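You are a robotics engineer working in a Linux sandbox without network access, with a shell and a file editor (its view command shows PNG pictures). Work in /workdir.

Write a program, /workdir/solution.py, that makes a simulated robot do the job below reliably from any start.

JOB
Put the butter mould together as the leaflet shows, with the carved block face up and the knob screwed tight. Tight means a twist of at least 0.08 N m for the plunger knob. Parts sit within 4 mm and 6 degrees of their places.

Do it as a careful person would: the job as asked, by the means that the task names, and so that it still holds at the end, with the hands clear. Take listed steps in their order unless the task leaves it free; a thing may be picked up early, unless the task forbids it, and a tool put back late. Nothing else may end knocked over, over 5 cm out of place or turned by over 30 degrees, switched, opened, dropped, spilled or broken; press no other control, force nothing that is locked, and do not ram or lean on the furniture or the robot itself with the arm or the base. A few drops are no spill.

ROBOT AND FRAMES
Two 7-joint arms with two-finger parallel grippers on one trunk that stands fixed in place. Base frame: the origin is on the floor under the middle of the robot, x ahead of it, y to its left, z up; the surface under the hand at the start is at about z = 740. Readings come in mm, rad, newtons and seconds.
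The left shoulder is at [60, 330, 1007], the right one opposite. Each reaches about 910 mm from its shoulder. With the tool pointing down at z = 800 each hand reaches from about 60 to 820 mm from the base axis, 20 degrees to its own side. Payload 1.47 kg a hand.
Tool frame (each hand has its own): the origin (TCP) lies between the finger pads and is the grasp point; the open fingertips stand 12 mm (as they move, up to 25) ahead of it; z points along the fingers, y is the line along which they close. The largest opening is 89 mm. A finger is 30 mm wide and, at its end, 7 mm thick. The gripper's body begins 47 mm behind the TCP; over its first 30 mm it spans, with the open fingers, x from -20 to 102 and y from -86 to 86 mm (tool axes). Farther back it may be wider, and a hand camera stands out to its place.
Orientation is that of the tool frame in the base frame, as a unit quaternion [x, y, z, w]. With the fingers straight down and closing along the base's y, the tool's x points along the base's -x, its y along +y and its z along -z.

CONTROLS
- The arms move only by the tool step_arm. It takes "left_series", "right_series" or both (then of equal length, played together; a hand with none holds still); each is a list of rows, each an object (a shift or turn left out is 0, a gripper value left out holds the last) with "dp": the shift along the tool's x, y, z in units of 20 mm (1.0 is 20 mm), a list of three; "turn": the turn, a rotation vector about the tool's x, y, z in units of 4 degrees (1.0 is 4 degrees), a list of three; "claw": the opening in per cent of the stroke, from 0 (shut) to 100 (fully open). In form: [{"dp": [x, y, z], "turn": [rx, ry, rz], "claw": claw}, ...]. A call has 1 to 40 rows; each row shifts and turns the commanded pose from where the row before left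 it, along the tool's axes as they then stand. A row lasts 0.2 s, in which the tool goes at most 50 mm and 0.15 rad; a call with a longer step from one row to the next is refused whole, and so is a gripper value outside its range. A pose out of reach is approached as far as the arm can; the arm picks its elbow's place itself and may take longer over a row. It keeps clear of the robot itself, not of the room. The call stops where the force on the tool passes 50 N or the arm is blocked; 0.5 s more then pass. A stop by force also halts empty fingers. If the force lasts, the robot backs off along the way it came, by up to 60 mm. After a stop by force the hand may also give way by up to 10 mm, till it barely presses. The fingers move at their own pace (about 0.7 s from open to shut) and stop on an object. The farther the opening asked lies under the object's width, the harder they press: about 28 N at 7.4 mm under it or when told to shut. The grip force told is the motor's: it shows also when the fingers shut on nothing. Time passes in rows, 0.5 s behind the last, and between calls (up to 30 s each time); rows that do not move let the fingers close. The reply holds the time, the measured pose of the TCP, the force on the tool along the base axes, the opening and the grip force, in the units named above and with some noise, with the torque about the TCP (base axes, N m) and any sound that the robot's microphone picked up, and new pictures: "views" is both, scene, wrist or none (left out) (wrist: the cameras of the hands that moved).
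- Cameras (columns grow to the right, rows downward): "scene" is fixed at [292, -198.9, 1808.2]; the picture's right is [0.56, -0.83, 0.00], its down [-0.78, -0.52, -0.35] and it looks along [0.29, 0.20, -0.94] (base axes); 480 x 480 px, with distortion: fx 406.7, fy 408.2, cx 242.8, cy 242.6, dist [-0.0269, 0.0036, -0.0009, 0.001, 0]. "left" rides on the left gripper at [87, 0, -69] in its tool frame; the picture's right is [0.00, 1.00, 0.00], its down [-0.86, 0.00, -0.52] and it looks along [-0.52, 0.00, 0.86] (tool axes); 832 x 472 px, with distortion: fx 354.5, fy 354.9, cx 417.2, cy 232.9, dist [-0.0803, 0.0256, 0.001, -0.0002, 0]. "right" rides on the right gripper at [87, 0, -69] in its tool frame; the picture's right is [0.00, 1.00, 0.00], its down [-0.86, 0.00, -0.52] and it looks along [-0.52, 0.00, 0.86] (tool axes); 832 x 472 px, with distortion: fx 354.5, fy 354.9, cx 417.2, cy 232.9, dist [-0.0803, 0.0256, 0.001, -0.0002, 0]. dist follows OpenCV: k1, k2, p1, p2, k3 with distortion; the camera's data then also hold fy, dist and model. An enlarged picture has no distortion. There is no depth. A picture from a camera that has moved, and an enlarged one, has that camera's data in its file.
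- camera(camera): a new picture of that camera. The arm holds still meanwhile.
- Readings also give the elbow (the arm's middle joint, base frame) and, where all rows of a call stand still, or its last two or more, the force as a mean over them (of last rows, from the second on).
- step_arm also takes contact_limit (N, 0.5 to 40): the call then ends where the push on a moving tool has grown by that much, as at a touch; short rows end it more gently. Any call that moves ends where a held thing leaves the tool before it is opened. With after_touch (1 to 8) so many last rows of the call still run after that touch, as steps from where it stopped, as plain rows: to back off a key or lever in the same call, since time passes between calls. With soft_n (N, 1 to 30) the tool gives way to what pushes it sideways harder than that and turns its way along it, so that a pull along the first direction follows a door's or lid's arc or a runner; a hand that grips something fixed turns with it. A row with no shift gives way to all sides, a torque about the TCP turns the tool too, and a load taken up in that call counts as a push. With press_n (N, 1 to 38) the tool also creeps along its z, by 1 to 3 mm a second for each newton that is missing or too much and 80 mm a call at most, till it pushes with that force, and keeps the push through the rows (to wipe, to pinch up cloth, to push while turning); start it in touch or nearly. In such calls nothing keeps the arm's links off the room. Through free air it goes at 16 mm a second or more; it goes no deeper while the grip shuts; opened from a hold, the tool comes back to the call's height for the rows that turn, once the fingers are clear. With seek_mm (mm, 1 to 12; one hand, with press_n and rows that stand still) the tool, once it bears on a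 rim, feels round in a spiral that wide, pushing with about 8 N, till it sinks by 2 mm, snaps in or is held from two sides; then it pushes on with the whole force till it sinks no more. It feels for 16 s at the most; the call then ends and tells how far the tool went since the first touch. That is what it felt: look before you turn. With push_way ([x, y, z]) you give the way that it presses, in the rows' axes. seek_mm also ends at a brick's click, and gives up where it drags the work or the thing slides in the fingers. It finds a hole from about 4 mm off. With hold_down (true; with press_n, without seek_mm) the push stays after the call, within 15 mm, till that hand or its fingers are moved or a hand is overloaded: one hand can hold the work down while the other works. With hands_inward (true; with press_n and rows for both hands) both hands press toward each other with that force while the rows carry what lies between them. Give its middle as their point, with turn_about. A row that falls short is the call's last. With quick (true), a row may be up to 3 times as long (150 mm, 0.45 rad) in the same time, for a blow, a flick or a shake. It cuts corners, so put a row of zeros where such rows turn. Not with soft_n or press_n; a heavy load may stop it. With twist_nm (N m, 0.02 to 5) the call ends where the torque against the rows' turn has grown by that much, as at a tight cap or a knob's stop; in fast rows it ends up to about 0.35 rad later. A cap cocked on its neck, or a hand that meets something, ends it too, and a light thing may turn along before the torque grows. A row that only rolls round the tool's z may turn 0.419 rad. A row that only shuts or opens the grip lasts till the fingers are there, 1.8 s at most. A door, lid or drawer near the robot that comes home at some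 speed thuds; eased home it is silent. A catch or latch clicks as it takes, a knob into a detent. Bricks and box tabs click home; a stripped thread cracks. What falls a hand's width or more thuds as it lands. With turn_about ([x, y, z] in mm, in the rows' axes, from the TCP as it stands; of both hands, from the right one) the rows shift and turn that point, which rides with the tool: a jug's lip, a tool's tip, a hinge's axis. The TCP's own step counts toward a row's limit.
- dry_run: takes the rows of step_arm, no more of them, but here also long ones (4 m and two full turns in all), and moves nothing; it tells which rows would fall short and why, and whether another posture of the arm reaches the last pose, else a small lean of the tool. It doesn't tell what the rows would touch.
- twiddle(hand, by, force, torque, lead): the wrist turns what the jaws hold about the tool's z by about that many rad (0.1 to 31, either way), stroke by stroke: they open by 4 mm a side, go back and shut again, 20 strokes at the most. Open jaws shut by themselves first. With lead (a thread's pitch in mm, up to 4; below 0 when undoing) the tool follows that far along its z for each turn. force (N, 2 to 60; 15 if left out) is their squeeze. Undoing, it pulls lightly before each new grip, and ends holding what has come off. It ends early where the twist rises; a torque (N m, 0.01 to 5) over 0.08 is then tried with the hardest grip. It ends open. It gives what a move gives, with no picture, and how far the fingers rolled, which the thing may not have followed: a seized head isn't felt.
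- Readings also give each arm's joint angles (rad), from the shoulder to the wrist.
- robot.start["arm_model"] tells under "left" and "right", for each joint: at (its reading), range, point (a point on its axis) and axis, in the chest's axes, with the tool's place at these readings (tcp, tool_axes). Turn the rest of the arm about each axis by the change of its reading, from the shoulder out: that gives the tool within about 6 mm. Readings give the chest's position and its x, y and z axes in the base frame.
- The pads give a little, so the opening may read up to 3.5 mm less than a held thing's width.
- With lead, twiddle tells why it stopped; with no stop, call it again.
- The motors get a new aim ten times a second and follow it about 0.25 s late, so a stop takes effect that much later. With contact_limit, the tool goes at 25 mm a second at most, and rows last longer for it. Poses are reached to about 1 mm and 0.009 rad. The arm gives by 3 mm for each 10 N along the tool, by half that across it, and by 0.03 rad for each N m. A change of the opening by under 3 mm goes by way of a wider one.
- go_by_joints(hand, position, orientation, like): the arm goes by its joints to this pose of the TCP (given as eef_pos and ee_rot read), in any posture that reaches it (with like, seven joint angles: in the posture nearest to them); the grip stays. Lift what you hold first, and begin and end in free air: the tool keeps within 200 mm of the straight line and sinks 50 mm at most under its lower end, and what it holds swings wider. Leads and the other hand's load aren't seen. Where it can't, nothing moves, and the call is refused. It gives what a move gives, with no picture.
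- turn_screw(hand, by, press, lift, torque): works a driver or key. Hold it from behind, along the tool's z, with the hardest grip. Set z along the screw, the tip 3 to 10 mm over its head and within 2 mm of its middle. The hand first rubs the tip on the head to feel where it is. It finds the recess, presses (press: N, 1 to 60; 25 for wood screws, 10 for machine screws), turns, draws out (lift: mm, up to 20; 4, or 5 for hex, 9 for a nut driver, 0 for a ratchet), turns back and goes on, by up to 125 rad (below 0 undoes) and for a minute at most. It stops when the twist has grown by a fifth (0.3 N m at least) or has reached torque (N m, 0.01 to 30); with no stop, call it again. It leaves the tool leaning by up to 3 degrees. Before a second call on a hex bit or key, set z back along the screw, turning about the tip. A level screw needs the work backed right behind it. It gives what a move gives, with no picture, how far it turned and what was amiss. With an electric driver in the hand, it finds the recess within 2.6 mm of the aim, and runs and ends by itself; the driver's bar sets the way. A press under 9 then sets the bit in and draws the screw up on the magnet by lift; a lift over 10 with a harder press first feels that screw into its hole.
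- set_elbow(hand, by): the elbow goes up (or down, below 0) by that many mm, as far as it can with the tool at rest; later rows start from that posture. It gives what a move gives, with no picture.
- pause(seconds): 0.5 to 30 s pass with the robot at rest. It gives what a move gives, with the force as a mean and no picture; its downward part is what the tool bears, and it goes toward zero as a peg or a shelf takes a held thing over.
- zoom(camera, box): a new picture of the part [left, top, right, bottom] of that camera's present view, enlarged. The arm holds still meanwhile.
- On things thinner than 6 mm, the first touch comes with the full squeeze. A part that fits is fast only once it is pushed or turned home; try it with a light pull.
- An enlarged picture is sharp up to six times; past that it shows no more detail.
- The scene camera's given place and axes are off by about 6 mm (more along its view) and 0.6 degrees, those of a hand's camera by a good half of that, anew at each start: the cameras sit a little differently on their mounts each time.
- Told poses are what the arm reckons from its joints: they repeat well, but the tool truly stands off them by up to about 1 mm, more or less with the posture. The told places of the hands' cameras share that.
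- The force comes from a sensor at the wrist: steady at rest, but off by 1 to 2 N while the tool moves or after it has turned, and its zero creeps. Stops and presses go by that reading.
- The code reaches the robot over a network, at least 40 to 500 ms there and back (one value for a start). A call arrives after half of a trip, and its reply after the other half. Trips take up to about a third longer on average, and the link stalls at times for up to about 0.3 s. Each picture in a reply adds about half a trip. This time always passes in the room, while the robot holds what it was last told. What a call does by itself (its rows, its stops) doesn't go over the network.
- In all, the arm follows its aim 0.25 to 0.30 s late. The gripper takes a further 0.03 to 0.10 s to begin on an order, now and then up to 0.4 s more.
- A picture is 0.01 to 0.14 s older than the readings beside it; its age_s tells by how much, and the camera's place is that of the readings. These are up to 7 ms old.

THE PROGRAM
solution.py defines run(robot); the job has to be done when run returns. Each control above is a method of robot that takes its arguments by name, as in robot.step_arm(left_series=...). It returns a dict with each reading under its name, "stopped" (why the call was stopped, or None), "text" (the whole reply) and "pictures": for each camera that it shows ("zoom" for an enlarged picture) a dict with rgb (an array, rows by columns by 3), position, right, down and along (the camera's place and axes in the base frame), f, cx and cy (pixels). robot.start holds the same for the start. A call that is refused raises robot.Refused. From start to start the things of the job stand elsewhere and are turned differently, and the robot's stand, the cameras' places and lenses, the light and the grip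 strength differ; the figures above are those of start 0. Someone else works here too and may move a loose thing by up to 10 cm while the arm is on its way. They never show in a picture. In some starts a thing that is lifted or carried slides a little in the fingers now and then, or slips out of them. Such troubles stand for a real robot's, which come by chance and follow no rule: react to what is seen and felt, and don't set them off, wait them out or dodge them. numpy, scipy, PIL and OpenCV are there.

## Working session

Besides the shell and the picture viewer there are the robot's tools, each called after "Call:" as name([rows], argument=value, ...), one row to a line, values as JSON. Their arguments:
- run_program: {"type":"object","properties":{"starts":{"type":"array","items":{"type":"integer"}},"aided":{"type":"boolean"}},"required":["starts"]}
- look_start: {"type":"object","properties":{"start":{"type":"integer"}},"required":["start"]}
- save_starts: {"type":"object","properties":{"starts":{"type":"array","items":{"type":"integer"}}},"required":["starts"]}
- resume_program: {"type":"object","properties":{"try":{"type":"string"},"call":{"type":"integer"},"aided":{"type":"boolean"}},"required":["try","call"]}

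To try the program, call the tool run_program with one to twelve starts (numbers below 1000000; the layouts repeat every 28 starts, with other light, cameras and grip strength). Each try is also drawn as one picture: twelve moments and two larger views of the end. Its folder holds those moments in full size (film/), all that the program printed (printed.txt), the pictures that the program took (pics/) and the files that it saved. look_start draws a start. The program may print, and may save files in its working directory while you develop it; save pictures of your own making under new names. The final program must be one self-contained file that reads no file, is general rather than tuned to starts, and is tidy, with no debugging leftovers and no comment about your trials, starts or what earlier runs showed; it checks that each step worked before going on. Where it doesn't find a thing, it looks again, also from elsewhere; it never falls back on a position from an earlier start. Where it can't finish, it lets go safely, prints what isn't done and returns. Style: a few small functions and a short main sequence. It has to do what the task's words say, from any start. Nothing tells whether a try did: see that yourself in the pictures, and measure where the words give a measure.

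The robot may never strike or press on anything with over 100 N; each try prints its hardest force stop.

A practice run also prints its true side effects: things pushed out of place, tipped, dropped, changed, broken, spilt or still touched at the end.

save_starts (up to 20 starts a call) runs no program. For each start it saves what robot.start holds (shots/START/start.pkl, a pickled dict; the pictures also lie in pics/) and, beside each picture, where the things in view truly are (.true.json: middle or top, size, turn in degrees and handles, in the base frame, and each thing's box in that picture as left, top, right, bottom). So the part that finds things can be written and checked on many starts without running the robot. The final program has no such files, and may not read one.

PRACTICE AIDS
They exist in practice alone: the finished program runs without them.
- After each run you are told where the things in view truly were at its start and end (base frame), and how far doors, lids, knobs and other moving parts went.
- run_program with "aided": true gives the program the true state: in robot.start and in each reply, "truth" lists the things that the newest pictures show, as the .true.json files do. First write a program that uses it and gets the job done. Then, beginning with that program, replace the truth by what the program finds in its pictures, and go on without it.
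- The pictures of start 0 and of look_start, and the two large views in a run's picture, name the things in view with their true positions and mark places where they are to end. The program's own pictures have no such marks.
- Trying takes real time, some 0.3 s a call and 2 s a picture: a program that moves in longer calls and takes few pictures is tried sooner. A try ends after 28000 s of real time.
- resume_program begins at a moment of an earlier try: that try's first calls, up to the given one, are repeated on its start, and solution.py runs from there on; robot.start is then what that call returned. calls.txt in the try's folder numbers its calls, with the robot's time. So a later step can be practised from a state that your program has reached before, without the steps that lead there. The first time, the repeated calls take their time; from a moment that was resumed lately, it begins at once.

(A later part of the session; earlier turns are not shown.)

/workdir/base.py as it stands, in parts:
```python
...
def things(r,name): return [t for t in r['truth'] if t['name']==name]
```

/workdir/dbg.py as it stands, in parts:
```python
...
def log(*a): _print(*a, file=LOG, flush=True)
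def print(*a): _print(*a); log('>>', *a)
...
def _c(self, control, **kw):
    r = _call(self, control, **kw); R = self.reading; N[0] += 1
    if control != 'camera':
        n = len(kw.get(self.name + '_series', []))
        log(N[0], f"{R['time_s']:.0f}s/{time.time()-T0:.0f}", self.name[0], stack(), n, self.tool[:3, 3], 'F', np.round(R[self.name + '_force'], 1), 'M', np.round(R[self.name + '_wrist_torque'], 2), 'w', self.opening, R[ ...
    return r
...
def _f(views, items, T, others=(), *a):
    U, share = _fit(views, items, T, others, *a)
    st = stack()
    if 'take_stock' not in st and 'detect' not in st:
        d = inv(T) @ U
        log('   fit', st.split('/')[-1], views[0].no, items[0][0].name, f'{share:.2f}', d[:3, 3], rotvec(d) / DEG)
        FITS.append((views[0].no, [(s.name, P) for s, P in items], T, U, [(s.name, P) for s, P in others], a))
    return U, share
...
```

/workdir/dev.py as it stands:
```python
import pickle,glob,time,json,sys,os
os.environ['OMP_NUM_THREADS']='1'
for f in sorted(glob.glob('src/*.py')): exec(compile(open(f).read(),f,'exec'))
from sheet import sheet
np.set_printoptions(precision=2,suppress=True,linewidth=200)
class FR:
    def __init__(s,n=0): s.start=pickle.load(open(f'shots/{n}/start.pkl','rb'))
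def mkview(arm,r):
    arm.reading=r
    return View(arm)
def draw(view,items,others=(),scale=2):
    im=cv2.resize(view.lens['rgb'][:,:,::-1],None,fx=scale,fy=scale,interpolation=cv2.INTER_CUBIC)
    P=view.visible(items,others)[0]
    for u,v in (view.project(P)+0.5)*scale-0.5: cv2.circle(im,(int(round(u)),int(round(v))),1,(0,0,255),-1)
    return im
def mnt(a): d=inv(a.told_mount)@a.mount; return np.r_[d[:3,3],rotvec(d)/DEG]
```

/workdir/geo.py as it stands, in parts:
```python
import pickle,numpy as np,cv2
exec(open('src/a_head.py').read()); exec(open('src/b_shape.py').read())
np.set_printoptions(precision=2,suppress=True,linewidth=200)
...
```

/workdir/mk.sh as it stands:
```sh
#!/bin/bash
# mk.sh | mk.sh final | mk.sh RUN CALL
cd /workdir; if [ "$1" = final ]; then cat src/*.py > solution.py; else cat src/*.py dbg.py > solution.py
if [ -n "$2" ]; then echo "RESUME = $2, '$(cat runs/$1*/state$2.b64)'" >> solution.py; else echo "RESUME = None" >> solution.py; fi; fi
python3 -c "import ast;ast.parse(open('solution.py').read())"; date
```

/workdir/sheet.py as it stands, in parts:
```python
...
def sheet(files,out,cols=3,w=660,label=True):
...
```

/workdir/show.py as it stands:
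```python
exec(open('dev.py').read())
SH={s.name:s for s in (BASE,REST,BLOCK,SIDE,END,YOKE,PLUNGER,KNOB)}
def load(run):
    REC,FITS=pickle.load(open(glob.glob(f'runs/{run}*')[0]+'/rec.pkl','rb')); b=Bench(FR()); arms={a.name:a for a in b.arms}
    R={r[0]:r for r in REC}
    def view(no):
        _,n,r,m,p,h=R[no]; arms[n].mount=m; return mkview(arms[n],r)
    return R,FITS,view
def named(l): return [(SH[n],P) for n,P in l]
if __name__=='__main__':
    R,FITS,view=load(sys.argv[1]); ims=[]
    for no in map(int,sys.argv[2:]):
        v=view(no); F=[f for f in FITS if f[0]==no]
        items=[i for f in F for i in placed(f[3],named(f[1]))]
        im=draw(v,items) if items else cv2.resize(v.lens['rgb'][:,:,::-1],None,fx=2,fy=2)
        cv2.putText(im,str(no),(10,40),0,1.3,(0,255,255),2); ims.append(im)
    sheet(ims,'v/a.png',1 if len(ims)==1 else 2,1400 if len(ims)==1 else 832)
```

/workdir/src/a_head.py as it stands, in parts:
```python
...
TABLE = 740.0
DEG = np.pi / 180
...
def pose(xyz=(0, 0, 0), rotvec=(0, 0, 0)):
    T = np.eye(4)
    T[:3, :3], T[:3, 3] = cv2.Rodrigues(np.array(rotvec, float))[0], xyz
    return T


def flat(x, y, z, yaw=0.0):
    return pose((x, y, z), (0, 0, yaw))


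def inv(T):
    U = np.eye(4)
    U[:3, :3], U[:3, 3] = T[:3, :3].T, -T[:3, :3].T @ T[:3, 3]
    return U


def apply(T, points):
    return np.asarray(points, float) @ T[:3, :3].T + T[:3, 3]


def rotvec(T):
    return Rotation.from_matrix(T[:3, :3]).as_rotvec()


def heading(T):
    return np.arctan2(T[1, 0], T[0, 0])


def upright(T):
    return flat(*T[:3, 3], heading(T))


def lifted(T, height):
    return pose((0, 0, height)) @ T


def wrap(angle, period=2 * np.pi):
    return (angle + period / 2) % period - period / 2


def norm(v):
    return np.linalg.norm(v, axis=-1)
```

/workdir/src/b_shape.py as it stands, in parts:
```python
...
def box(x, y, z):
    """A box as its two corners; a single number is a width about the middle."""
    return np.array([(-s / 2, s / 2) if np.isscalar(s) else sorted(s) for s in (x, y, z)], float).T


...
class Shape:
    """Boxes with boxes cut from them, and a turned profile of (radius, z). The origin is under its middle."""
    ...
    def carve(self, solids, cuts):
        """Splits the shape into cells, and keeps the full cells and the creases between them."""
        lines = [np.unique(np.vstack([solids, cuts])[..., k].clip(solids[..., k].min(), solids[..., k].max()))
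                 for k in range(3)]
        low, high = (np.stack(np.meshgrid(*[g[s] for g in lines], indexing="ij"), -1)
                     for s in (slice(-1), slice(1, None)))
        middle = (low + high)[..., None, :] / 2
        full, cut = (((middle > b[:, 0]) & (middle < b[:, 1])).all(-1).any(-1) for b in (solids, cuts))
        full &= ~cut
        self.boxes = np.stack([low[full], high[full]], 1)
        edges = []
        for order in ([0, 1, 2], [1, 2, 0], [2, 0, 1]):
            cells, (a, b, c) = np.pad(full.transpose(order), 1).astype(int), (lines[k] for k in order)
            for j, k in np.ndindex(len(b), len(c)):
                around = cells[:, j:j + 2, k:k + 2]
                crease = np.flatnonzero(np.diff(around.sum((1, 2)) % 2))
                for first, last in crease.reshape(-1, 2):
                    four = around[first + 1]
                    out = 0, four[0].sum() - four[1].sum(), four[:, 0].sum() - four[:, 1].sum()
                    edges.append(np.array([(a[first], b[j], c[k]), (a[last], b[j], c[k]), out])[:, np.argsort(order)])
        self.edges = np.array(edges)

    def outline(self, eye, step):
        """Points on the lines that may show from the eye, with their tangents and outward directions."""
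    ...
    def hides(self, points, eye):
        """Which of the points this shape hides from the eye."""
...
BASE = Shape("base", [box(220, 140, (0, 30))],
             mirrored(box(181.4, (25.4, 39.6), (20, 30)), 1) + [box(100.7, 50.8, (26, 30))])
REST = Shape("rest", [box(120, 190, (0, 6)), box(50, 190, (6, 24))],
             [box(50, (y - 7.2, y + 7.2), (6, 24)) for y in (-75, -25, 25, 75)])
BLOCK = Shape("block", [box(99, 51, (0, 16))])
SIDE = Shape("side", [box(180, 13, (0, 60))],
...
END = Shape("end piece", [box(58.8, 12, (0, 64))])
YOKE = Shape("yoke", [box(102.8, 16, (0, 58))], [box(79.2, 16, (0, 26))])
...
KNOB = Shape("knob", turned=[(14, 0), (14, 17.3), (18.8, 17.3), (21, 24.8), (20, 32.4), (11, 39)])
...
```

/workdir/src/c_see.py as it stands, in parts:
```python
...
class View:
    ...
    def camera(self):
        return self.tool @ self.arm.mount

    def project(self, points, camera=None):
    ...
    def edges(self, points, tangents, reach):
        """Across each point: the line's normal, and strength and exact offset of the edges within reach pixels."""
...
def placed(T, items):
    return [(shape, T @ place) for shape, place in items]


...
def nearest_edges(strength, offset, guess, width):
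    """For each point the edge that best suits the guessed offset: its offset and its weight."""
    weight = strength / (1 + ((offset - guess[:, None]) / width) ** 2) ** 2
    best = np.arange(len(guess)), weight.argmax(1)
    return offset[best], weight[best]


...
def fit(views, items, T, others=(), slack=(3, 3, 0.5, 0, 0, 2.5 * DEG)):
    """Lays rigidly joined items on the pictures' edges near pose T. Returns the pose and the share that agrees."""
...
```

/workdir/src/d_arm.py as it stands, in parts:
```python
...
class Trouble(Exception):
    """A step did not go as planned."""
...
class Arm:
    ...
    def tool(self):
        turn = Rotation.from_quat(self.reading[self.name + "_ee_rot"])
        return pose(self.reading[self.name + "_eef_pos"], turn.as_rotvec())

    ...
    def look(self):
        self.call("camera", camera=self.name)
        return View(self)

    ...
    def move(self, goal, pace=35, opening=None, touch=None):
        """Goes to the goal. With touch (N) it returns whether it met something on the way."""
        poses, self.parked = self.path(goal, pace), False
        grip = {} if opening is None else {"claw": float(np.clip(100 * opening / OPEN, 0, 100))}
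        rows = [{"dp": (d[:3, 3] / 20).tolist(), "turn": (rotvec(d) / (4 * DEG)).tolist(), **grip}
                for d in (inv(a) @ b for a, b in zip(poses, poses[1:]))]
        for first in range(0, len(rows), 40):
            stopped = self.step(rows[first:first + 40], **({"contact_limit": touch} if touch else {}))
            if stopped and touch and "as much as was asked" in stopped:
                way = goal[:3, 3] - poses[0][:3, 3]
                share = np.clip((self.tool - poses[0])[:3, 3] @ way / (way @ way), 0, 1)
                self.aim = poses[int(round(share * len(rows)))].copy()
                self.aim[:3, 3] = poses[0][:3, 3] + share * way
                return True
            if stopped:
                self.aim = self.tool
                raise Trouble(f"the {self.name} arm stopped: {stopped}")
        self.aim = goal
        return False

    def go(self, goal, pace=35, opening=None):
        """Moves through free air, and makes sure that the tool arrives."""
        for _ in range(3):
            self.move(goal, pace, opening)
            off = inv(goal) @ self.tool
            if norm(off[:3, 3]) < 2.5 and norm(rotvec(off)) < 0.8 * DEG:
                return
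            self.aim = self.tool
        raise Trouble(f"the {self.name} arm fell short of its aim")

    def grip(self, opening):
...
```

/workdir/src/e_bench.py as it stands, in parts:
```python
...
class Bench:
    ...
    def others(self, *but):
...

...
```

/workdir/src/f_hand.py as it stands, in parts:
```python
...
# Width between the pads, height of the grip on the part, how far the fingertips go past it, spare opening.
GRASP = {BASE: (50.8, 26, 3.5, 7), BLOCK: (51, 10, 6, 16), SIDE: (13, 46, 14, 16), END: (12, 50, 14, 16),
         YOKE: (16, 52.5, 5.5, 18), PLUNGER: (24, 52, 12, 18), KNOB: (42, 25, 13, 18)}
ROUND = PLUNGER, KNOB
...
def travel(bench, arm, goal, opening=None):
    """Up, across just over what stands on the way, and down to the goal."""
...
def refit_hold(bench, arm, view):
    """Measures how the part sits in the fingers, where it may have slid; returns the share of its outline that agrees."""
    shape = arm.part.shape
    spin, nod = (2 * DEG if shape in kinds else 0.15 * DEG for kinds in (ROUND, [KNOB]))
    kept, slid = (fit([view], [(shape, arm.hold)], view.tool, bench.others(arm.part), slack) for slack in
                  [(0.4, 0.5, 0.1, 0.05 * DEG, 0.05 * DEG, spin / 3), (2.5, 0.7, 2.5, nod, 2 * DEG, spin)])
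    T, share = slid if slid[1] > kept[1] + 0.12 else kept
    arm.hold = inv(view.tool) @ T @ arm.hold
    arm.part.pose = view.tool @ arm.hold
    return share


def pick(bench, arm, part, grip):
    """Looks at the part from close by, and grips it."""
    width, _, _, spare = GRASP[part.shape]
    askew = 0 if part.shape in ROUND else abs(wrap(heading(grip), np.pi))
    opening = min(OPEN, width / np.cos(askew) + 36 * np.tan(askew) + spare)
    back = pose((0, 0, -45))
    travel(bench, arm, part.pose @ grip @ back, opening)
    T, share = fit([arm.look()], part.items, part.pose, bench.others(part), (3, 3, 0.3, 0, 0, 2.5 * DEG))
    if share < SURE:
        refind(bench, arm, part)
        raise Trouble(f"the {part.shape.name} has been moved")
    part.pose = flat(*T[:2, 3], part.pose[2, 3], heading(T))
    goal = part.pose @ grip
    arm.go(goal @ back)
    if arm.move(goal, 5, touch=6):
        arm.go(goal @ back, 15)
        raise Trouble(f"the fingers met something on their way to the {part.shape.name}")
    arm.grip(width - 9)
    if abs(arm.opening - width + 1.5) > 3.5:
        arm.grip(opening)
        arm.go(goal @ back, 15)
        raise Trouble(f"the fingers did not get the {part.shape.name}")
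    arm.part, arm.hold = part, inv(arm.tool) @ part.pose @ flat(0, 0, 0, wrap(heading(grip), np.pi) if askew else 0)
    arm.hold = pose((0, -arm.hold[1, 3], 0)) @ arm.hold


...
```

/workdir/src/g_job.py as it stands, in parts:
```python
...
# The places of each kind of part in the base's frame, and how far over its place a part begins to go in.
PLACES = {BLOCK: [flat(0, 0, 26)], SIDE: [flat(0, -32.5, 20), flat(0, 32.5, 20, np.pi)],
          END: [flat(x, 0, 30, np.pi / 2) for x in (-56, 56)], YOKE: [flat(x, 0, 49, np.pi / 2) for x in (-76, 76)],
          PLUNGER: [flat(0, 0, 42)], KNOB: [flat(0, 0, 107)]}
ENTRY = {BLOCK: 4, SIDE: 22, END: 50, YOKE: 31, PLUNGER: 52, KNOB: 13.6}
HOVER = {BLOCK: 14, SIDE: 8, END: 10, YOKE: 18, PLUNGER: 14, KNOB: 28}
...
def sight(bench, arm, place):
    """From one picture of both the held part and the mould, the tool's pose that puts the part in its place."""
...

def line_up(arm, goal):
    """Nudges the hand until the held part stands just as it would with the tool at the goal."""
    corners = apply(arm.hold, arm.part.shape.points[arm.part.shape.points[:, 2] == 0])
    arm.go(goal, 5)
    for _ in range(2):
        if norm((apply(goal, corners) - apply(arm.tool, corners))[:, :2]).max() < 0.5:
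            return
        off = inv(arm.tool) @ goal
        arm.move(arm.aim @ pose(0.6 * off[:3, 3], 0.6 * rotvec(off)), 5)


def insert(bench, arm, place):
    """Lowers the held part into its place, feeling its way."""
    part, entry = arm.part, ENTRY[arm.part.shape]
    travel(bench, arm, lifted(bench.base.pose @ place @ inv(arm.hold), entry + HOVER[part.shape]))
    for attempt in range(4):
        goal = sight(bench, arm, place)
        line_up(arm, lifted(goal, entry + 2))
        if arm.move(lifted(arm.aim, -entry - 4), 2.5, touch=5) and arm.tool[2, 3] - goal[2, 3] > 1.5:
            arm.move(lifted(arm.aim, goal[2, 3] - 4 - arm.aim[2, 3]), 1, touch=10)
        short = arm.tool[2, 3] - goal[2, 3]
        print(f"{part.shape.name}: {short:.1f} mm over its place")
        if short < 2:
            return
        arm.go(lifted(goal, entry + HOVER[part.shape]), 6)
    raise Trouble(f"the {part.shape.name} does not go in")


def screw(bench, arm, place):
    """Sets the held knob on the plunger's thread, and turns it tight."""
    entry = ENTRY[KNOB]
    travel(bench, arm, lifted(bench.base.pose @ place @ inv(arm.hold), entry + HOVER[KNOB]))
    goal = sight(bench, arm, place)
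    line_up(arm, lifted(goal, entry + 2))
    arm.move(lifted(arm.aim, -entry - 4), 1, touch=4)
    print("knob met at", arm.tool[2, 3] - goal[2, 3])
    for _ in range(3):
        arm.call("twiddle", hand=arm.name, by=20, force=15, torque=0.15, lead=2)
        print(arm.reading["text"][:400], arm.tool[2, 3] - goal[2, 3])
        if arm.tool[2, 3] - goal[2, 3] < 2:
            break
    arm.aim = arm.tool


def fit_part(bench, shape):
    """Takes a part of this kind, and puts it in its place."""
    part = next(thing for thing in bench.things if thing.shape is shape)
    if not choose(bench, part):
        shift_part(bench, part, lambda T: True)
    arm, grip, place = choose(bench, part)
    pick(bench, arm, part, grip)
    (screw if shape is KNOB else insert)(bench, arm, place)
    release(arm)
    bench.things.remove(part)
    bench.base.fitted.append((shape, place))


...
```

```bash
cd /workdir; python3 - <<'E'
s=open('src/b_shape.py').read()
s=s.replace("        self.edges = np.array(edges)\n","        self.edges = np.vstack([self.edges, edges])\n")
s=s.replace("(25.4, 39.6), (20, 30))","(25.4, 39.6), (22, 30))")
s=s.replace('''BLOCK = Shape("block", [box(99, 51, (0, 16))])''','''BLOCK = Shape("block", [box(99, 51, (0, 16))], edges=[  # the border line on its carved face
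    [(side * x0, side * y0, 16), (side * x1, side * y1, 16), (0, 0, 1)] for side in (-1, 1) for rim in (0, 1)
    for x0, y0, x1, y1 in [(44.5 + rim, -17, 44.5 + rim, 17), (-41, 20.4 + rim, 41, 20.4 + rim)]])''')
open('src/b_shape.py','w').write(s)

s=open('src/d_arm.py').read()
s=s.replace('''        self.aim = goal
        return False
''','''        off = inv(goal) @ self.tool
        self.aim = goal @ pose(0.5 * off[:3, 3], 0.5 * rotvec(off))
        return False
''')
s=s.replace('''    def go(self, goal, pace=35, opening=None):
        """Moves through free air, and makes sure that the tool arrives."""
        for _ in range(3):
            self.move(goal, pace, opening)
            off = inv(goal) @ self.tool
            if norm(off[:3, 3]) < 2.5 and norm(rotvec(off)) < 0.8 * DEG:
                return
            self.aim = self.tool
        raise Trouble(f"the {self.name} arm fell short of its aim")
''','''    def go(self, goal, pace=35, opening=None, within=4.0):
        """Moves through free air, and makes sure that the tool arrives."""
        for _ in range(3):
            self.move(goal, pace, opening)
            off = inv(goal) @ self.tool
            miss = norm(off[:3, 3]) + 60 * norm(rotvec(off))
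            if miss < within:
                return
        if miss > 6:
            self.aim = self.tool
            raise Trouble(f"the {self.name} arm fell short of its aim")
''')
open('src/d_arm.py','w').write(s)

s=open('src/f_hand.py').read()
s=s.replace("BASE: (50.8, 26, 3.5, 7)","BASE: (50.8, 27, 3, 7)").replace("YOKE: (16, 52.5, 5.5, 18)","YOKE: (16, 52, 6.5, 18)")
s=s.replace('''    arm.part, arm.hold = part, inv(arm.tool) @ part.pose @ flat(0, 0, 0, wrap(heading(grip), np.pi) if askew else 0)
    arm.hold = pose((0, -arm.hold[1, 3], 0)) @ arm.hold
''','''    T = part.pose @ flat(0, 0, 0, wrap(heading(grip), np.pi) if askew else 0)
    T, _ = fit([arm.look()], part.items, T, bench.others(part), (1.5, 1.5, 0.7, 0.1 * DEG, 0.1 * DEG, DEG))
    arm.part, arm.hold = part, inv(arm.tool) @ T
''')
s=s.replace("    arm.go(goal @ back)\n","    if norm(arm.tool[:3, 3] - (goal @ back)[:3, 3]) > 3:\n        arm.go(goal @ back)\n")
s=s.replace("[(0.4, 0.5, 0.1, 0.05 * DEG, 0.05 * DEG, spin / 3)","[(0.2, 0.2, 0.1, 0.05 * DEG, 0.05 * DEG, spin / 6)")
s=s.replace("kept[1] + 0.12","kept[1] + 0.1")
open('src/f_hand.py','w').write(s)

s=open('src/g_job.py').read()
s=s.replace("flat(0, -32.5, 20), flat(0, 32.5, 20, np.pi)","flat(0, -32.5, 22), flat(0, 32.5, 22, np.pi)").replace("flat(x, 0, 49,","flat(x, 0, 51,")
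s=s.replace("SIDE: 22, END: 50,","SIDE: 20, END: 52,")
i,j=s.index("def line_up("),s.index("def screw(")
s=s[:i]+'''def insert(bench, arm, place):
    """Lowers the held part into its place, feeling its way."""
    part, entry = arm.part, ENTRY[arm.part.shape]
    travel(bench, arm, lifted(bench.base.pose @ place @ inv(arm.hold), entry + HOVER[part.shape]))
    for attempt in range(4):
        goal = sight(bench, arm, place)
        arm.go(lifted(goal, entry + 3), 5, within=1)
        arm.move(lifted(goal, -3), 2, touch=4)
        short = arm.tool[2, 3] - goal[2, 3]
        print(f"{part.shape.name}: {short:.1f} mm over its place")
        if short < 2.5:
            return
        arm.go(lifted(goal, entry + HOVER[part.shape]), 6)
    raise Trouble(f"the {part.shape.name} does not go in")


def check_seat(bench, arm, part, place):
    """Sees where the released part sits in the mould, and counts it as fitted if that is its place."""
    base, view = bench.base, arm.look()
    seen, _ = fit([view], base.items, base.pose, bench.others(base), (1, 1, 0.7, 0.1 * DEG, 0.1 * DEG, 0.4 * DEG))
    spin = DEG * (part.shape is not KNOB)
    T, share = fit([view], part.items, seen @ place, bench.others(part), (1, 1, 1.5, 0.7 * DEG, 0.7 * DEG, spin))
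    off = inv(seen @ place) @ T
    print(part.shape.name, "sits", off[:3, 3].round(1), (rotvec(off) / DEG).round(1), round(share, 2))
    base.pose = flat(*seen[:2, 3], TABLE, heading(seen))
    bench.things.remove(part)
    base.fitted.append((part.shape, place @ flat(*off[:2, 3], 0, heading(off))))


'''+s[j:]
s=s.replace("line_up(arm, lifted(goal, entry + 2))","arm.go(lifted(goal, entry + 3), 5, within=1)")
s=s.replace('''    bench.things.remove(part)
    bench.base.fitted.append((shape, place))
''','''    check_seat(bench, arm, part, place)
''')
s=s.replace('print(arm.reading["text"][:400], ','print(arm.reading["text"].split("chest axes")[-1][:500], ')
open('src/g_job.py','w').write(s)
s=open('dbg.py').read()
s=s.replace("[:200 if N[0] < 50 else 50]",".split('; the comm')[0][:90]").replace("st.split('/')[-1]","st.replace('/<genexpr>', '').split('/')[-1]")
open('dbg.py','w').write(s)
E
cat > lg.sh <<'E'
#!/bin/bash
grep -v 'travel\|^>>\|release/\|pick/g' /workdir/runs/$1*/log.txt | sed 's/insert\///; s/go\/move/go/; s/stopped in row/row/; s/ (left hand)//; s/ (right hand)//; s/  */ /g' | cut -c1-${2:-170}
E
chmod +x lg.sh; ./mk.sh 016 32
```

```text
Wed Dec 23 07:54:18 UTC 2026
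```

Call:
resume_program(try="016_start4", call=32, aided=true)

```text
start 4: the program ran to its end; ended at 305 s after 121 calls; force stops 0; side effects: none; picture: runs/018_start4/film.png
truly, at the start (base frame, mm): mould base middle [441.0, 136.0, 755.0], turned 4.0 degrees; carved block middle [671.0, -55.0, 748.0], turned -144.0 degrees; long side middle [534.0, 328.0, 776.0], turned 96.0 degrees; end piece middle [435.0, 317.0, 778.0], turned -84.0 degrees; mould yoke middle [538.0, -64.0, 769.0], turned 100.0 degrees; long side middle [584.0, 334.0, 776.0], turned 96.0 degrees; end piece middle [485.0, 323.0, 778.0], turned -84.0 degrees; mould yoke middle [443.0, -89.0, 769.0], turned -94.0 degrees; butter plunger middle [705.0, -193.0, 779.0], turned 13.0 degrees; plunger knob middle [611.0, 104.0, 759.0], turned 118.0 degrees; drying rest middle [510.0, 325.0, 752.0], turned -84.0 degrees
truly, at the end (base frame, mm): mould base middle [419.0, 101.0, 755.0], turned -10.0 degrees; carved block middle [419.0, 102.0, 774.0], turned 170.0 degrees; long side middle [425.0, 134.0, 792.0], turned 170.0 degrees; end piece middle [364.0, 112.0, 802.0], turned -100.0 degrees; mould yoke middle [494.0, 89.0, 822.0], turned 80.0 degrees; long side middle [413.0, 70.0, 792.0], turned -10.0 degrees; end piece middle [475.0, 92.0, 802.0], turned -100.0 degrees; mould yoke middle [345.0, 115.0, 822.0], turned -100.0 degrees; butter plunger middle [584.0, 31.0, 758.0], turned 8.0 degrees; plunger knob middle [611.0, 104.0, 759.0], turned 118.0 degrees; drying rest middle [509.0, 325.0, 752.0], turned -84.0 degrees; leaflet middle [924.0, 6.0, 873.0], turned -88.0 degrees
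block: 0.5 mm over its place
block sits [-0.1  0.7  0.4] [-0.1 -0.3 -0.2] 0.97
side: -0.3 mm over its place
side sits [-0.   0.   0.3] [ 0.  -0.   0.1] 0.94
side: 0.1 mm over its place
side sits [ 0.3 -0.1  0. ] [ 0.3 -0.1  0.2] 0.96
end piece: 0.1 mm over its place
end piece sits [ 0.6 -0.1  0.5] [ 0.  -0.1  0.1] 0.89
end piece: 0.4 mm over its place
end piece sits [0.2 0.2 1.1] [-0.  -0.1  0.4] 0.88
yoke: 1.3 mm over its place
yoke sits [-0.  -0.6  1.3] [-0.2 -0.4  0.3] 0.91
yoke: 2.4 mm over its place
yoke sits [0.3 0.1 1.9] [-0.  -0.2  0. ] 0.92
, *a)
  File "solution.py", line 944, in fit_part
    (screw if shape is KNOB else insert)(bench, arm, place)
  File "solution.py", line 895, in insert
    travel(bench, arm, lifted(bench.base.pose @ place @ inv(arm.hold), entry + HOVER[part.shape]))
  File "solution.py", line 707, in travel
    arm.go(lifted(goal, max(0, safe - goal[2, 3])), 30 if arm.part else 45, opening)
  File "solution.py", line 527, in go
    self.move(goal, pace, opening)
  File "solution.py", line 519, in move
    raise Trouble(f"the {self.name} arm stopped: {stopped}")
<run_path>.Trouble: the right arm stopped: stopped in row 10 (right hand): the held thing left the tool; the commanded pose is now the measured one

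real 247 cpu 9
```

```bash
cd /workdir; tail -n 9 runs/018_start4/log.txt | cut -c1-200; grep truth-held runs/018_start4/log.txt; ls runs/018_start4/film
```

```text
== state 145 fit_part plunger
146 294s/234 r pick/travel/go/move 9 [ 707.7 -193.1  884.2] F [-0.1  0.2  0.3] M [-0.04 -0.01  0.01] w 42.2 0.1  
147 295s/236 r pick/travel/go/move 3 [ 707.1 -193.6  850.1] F [-0.1  0.2  0. ] M [-0.03 -0.02  0.01] w 42.2 0.2  
   fit pick 148 plunger 0.91 [-1.97  1.48  0.54] [0.   0.   0.26]
149 298s/239 r pick/move 9 [ 705.  -192.   805.5] F [ 0.1  0.3 -0.1] M [-0.04  0.02  0.  ] w 42.2 0.0  
150 300s/240 r pick/grip 2 [ 705.1 -192.2  805.5] F [-0.2  0.2  0.1] M [ 0.01 -0.02  0.01] w 23.9 21.3  
   fit pick 151 plunger 0.84 [0.08 0.27 2.1 ] [-0.01 -0.02  0.02]
152 302s/244 r insert/travel/go/move 6 [ 705.  -192.6  922.4] F [ 0.2  0.  -1.4] M [ 0.01  0.02 -0.01] w 23.9 21.7  
153 305s/247 r insert/travel/go/move 14 [538.6 -20.9 922.4] F [-1.2  0.3 -0.1] M [-0.09 -0.18  0.01] w 15.2 0.0 stopped in row 10 (right hand): the held thing left the tool 
   truth-held [-0.47  0.77  0.27] tilt 0 [784.0, 800.0] yaw 0.1
   truth-held [-0.98 -0.34  0.64] tilt 0 [790.0, 850.0] yaw 0.3
   truth-held [-0.18 -0.65 -0.34] tilt 0 [789.0, 850.0] yaw 0.3
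   truth-held [-1.11 -0.24  0.43] tilt 0 [832.0, 896.0] yaw -0.1
   truth-held [-0.99  0.43  0.99] tilt 0 [832.0, 896.0] yaw 0.1
   truth-held [-0.73 -0.53 -0.7 ] tilt 1 [840.0, 899.0] yaw 0.2
   truth-held [-0.83 -0.89  3.8 ] tilt 0 [836.0, 894.0] yaw 0.4
00_87s.png
01_100s.png
02_113s.png
03_130s.png
04_146s.png
05_165s.png
06_175s.png
07_202s.png
08_231s.png
09_257s.png
10_288s.png
11_305s.png
```

View /workdir/runs/018_start4/film.png

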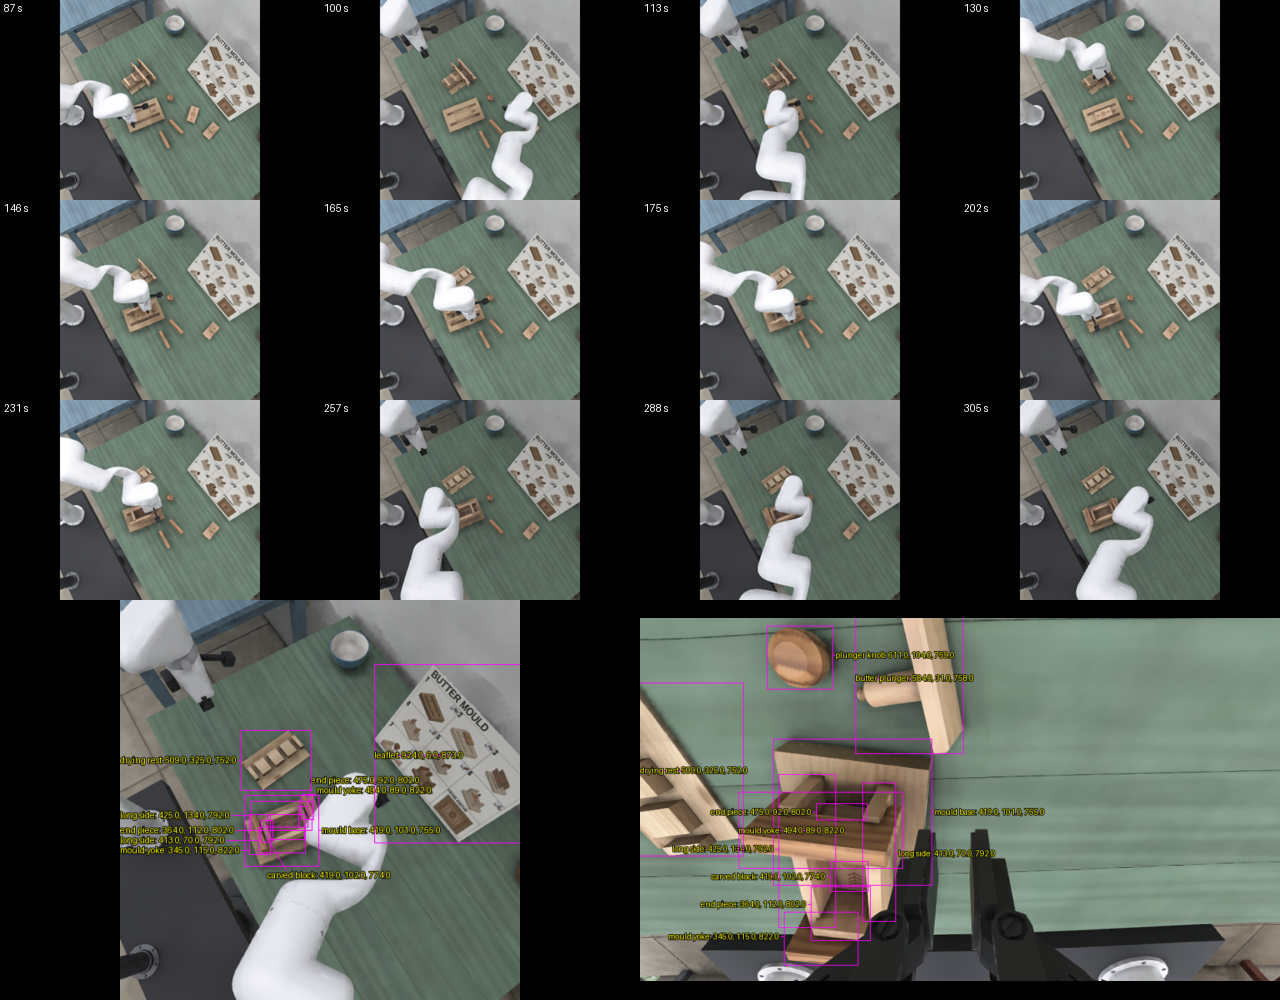

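```bash
cd /workdir
cat > t6.py <<'E'
exec(open('show.py').read().split("if __name__")[0])
R,FITS,view=load('018')
print([(f[0],f[1][0][0]) for f in FITS[-16:]])
ims=[]
for no,k,box_ in [(148,0,(500,1350,850,1700)),(151,0,(450,1300,850,1700))]:
    v=view(no); F=[f for f in FITS if f[0]==no]
    T=F[k][3].copy(); T[2,3]=TABLE
    im=draw(v,placed(T,named(F[k][1])),scale=3); im=(255*(im/255.)**0.7).astype(np.uint8)
    c=(v.project(apply(T,(0,0,30)))*3).astype(int); y0=max(0,min(c[1]-480,1416-900)); ims.append(im[y0:y0+900,c[0]-450:c[0]+450])
sheet(ims,'v/a.png',2,900)
E
python3 t6.py
```

```text
[(117, 'yoke'), (120, 'yoke'), (124, 'yoke'), (124, 'yoke'), (124, 'base'), (130, 'base'), (130, 'yoke'), (133, 'yoke'), (136, 'yoke'), (140, 'yoke'), (140, 'yoke'), (140, 'base'), (145, 'base'), (145, 'yoke'), (148, 'plunger'), (151, 'plunger')]
```

View /workdir/v/a.png

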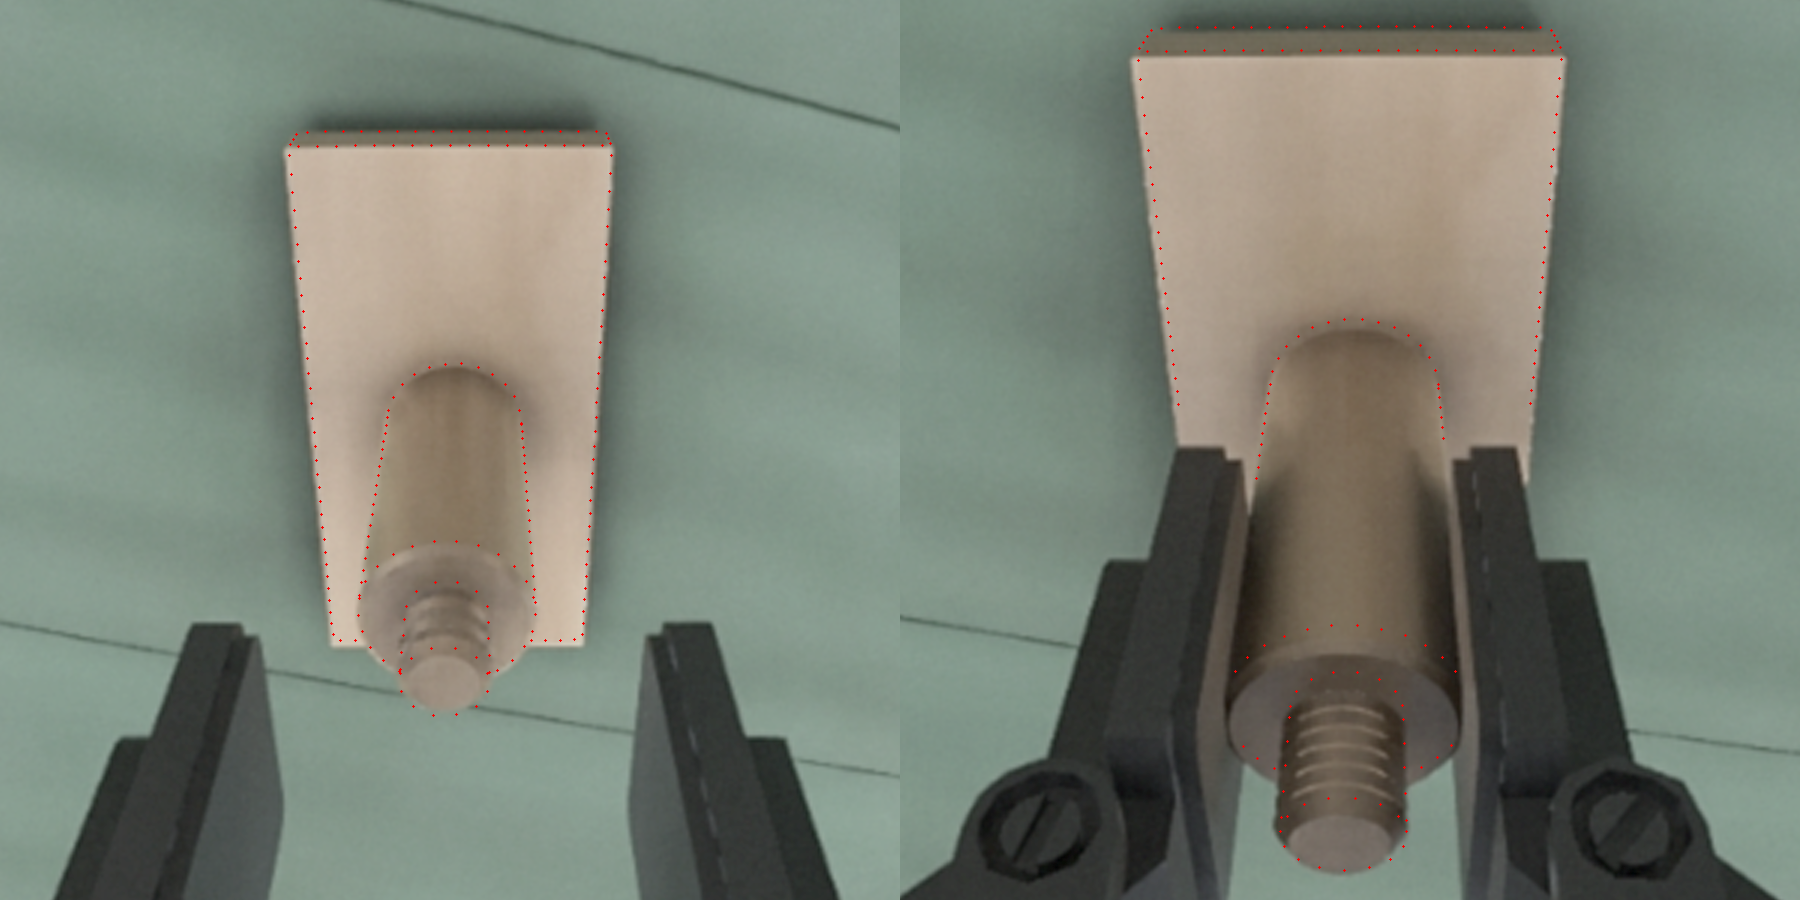

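```bash
cd /workdir; cat > pfit.py <<'E'
exec(open('show.py').read().split("if __name__")[0])
def pfit(make,p0,obs,steps=(4,3,2,1.5,1,1),prior=2.):
    """obs: list of (views,T,others); T has x,y,yaw free, each view a small shift"""
    p=np.array(p0,float); Ts=[o[1] for o in obs]
    for w in steps:
        rows=[];nv=sum(len(o[0]) for o in obs); n=len(p)+3*len(obs)+3*nv; k=0
        for j,((V,_,oth),T) in enumerate(zip(obs,Ts)):
            for v in V:
                eye=apply(inv(T),v.camera[:3,3]); S=make(*p); P,Tg,O=S.outline(eye,2.0137)
                vis=~S.hides(P+0.1*O,eye); W=apply(T,P)
                for s,U in [*oth,*v.hand]: vis&=~s.hides(apply(inv(U),W),apply(inv(U),v.camera[:3,3]))
                at=v.project(W); vis&=((at>6)&(at<[825,465])).all(1)
                if vis.sum()>10:
                    nor,st,off=v.edges(W[vis],Tg[vis]@T[:3,:3].T,12); o,wt=nearest_edges(st,off,np.zeros(vis.sum()),w)
                    J=np.zeros((vis.sum(),n)); d=lambda Q:((v.project(Q[vis])-at[vis])*nor).sum(1)*1e4
                    for i in range(len(p)):
                        q=p.copy(); q[i]+=1e-4; Q=make(*q).outline(eye,2.0137)[0]
                        if Q.shape==P.shape: J[:,i]=d(apply(T,Q))
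                    for i,e in enumerate(np.eye(3)*1e-4): J[:,len(p)+3*j+i]=d(apply(T@flat(e[0],e[1],0,e[2]*DEG),P)); J[:,len(p)+3*len(obs)+3*k+i]=d(W+e)
                    rows.append((J*np.sqrt(wt)[:,None],o*np.sqrt(wt)))
                k+=1
        J=np.vstack([r[0] for r in rows]); r=np.concatenate([r[1] for r in rows])
        x=np.linalg.solve(J.T@J+np.diag([1/prior**2]*len(p)+[.1]*3*len(obs)+[30]*3*nv),J.T@r); p+=x[:len(p)]
        Ts=[T@flat(*x[len(p)+3*j:][:2],0,x[len(p)+3*j+2]*DEG) for j,T in enumerate(Ts)]
    print(p); return make(*p),Ts
def lev(T): T=upright(T); T[2,3]=TABLE; return T
if __name__=='__main__':
    R6,_,v6=load('016'); SV=[v6(n) for n in sorted(R6)[:8]]; R,FITS,view=load('018'); m={}
    CV={n:view(n) for n in (148,151,117,120,133,136,124,140)}
    for v in SV: v.arm=CV[148].arm if v.arm.name=='right' else view(sorted(R)[5]).arm
    F=lambda n:[f for f in FITS if f[0]==n][0]
    mk=lambda L,W,t,r,h,r2,r3,top:Shape('p',[box(L,W,(0,t))],turned=[(r,t),(r,h),(r2,h),(r2,top-1.2),(r3,top)])
    S,Ts=pfit(mk,(98.6,50.6,12,12,68,5.6,4.8,79),[(SV+[CV[148]],lev(F(148)[3]),[]),([CV[151]],lev(F(151)[3]),[])])
    ims=[draw(CV[151],[(S,Ts[1])],scale=3)[400:1300,800:1700]]
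    mk=lambda L,W,H,g,h:Shape('y',[box(L,W,(0,H))],[box(g,W+1,(-1,h))])
    S,Ts=pfit(mk,(102.8,16,58,79.2,25),[(SV+[CV[117]],lev(F(117)[3]),named(F(117)[4])),(SV+[CV[133]],lev(F(133)[3]),named(F(133)[4]))])
    ims.append(draw(CV[140],[i for f in FITS if f[0]==140 for i in placed(f[3],named(f[1]))][1:],scale=3)[300:1400,700:1800])
    sheet(ims,'v/a.png',2,850)
E
python3 pfit.py
```

```text
[98.46 50.9  12.73 11.84 66.48  5.83  4.96 79.12]
[102.12  15.91  58.52  79.78  27.4 ]
```

View /workdir/v/a.png

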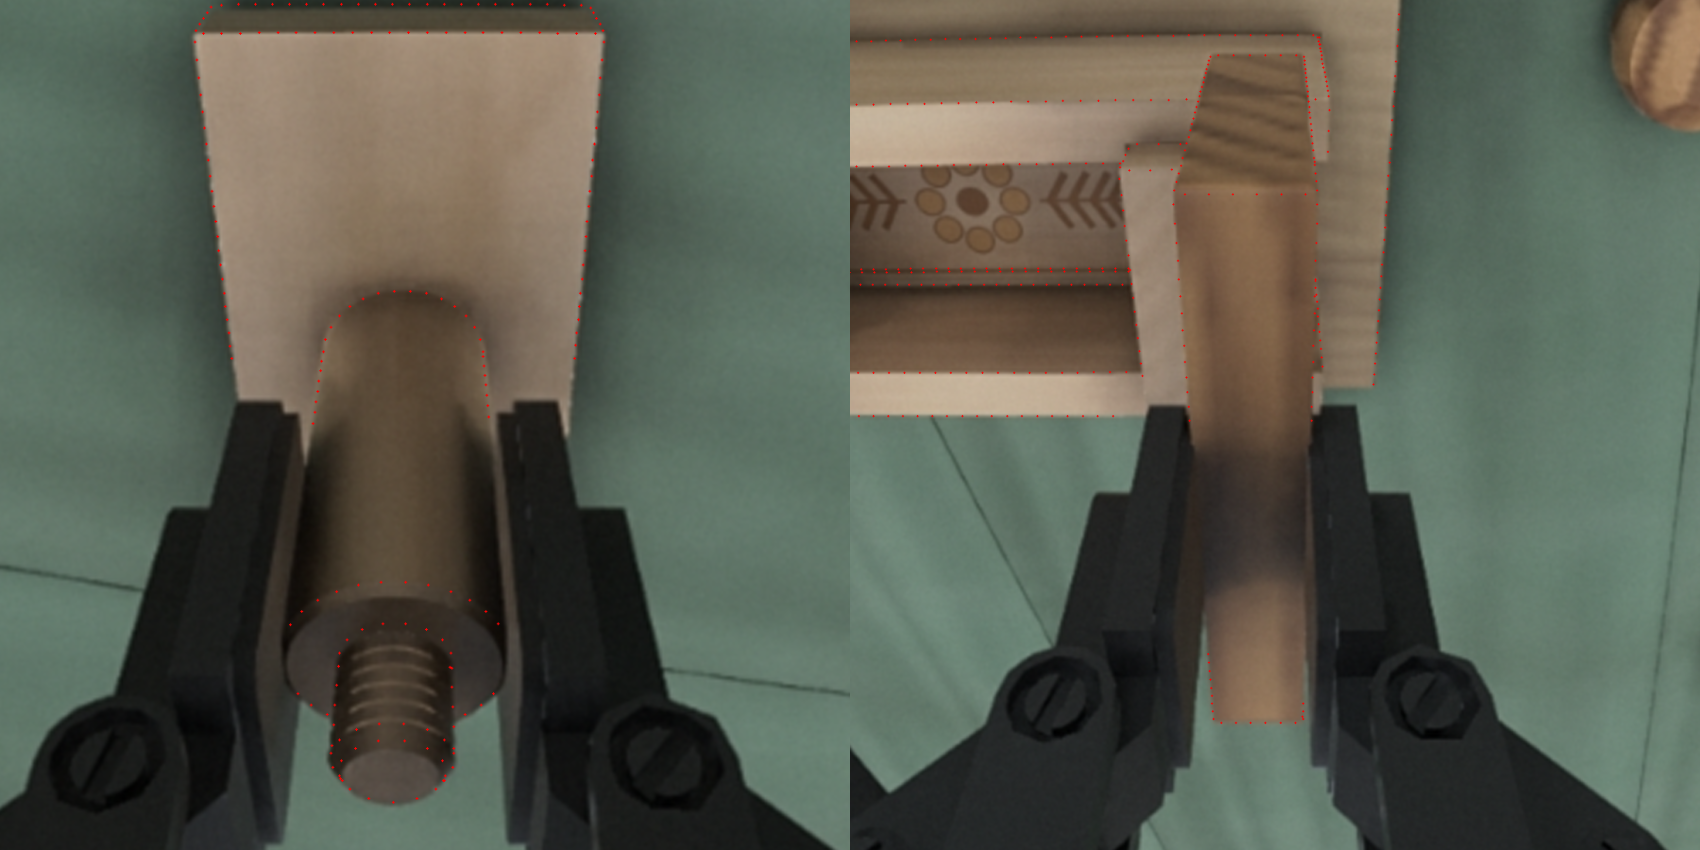

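```bash
cd /workdir; cat > t6.py <<'E'
exec(open('show.py').read().split("if __name__")[0])
R,FITS,view=load('018'); F=lambda n,k=0:[f for f in FITS if f[0]==n][k]
ims=[]
for no,T in [(117,F(133)[3]),(120,F(133)[3]),(145,F(130,1)[3]),(140,F(130,1)[3])]:
    v=view(no); im=draw(v,[(YOKE,T)],scale=4); im=(255*(im/255.)**0.7).astype(np.uint8)
    c=(v.project(apply(T,(0,0,30)))*4).astype(int); y0=max(0,min(c[1]-600,1888-1200)); x0=max(0,min(c[0]-600,3328-1200)); ims.append(im[y0:y0+1200,x0:x0+1200])
sheet([ims[0],ims[2]],'v/a.png',2,900)
E
python3 t6.py
```

```text
(no output)
```

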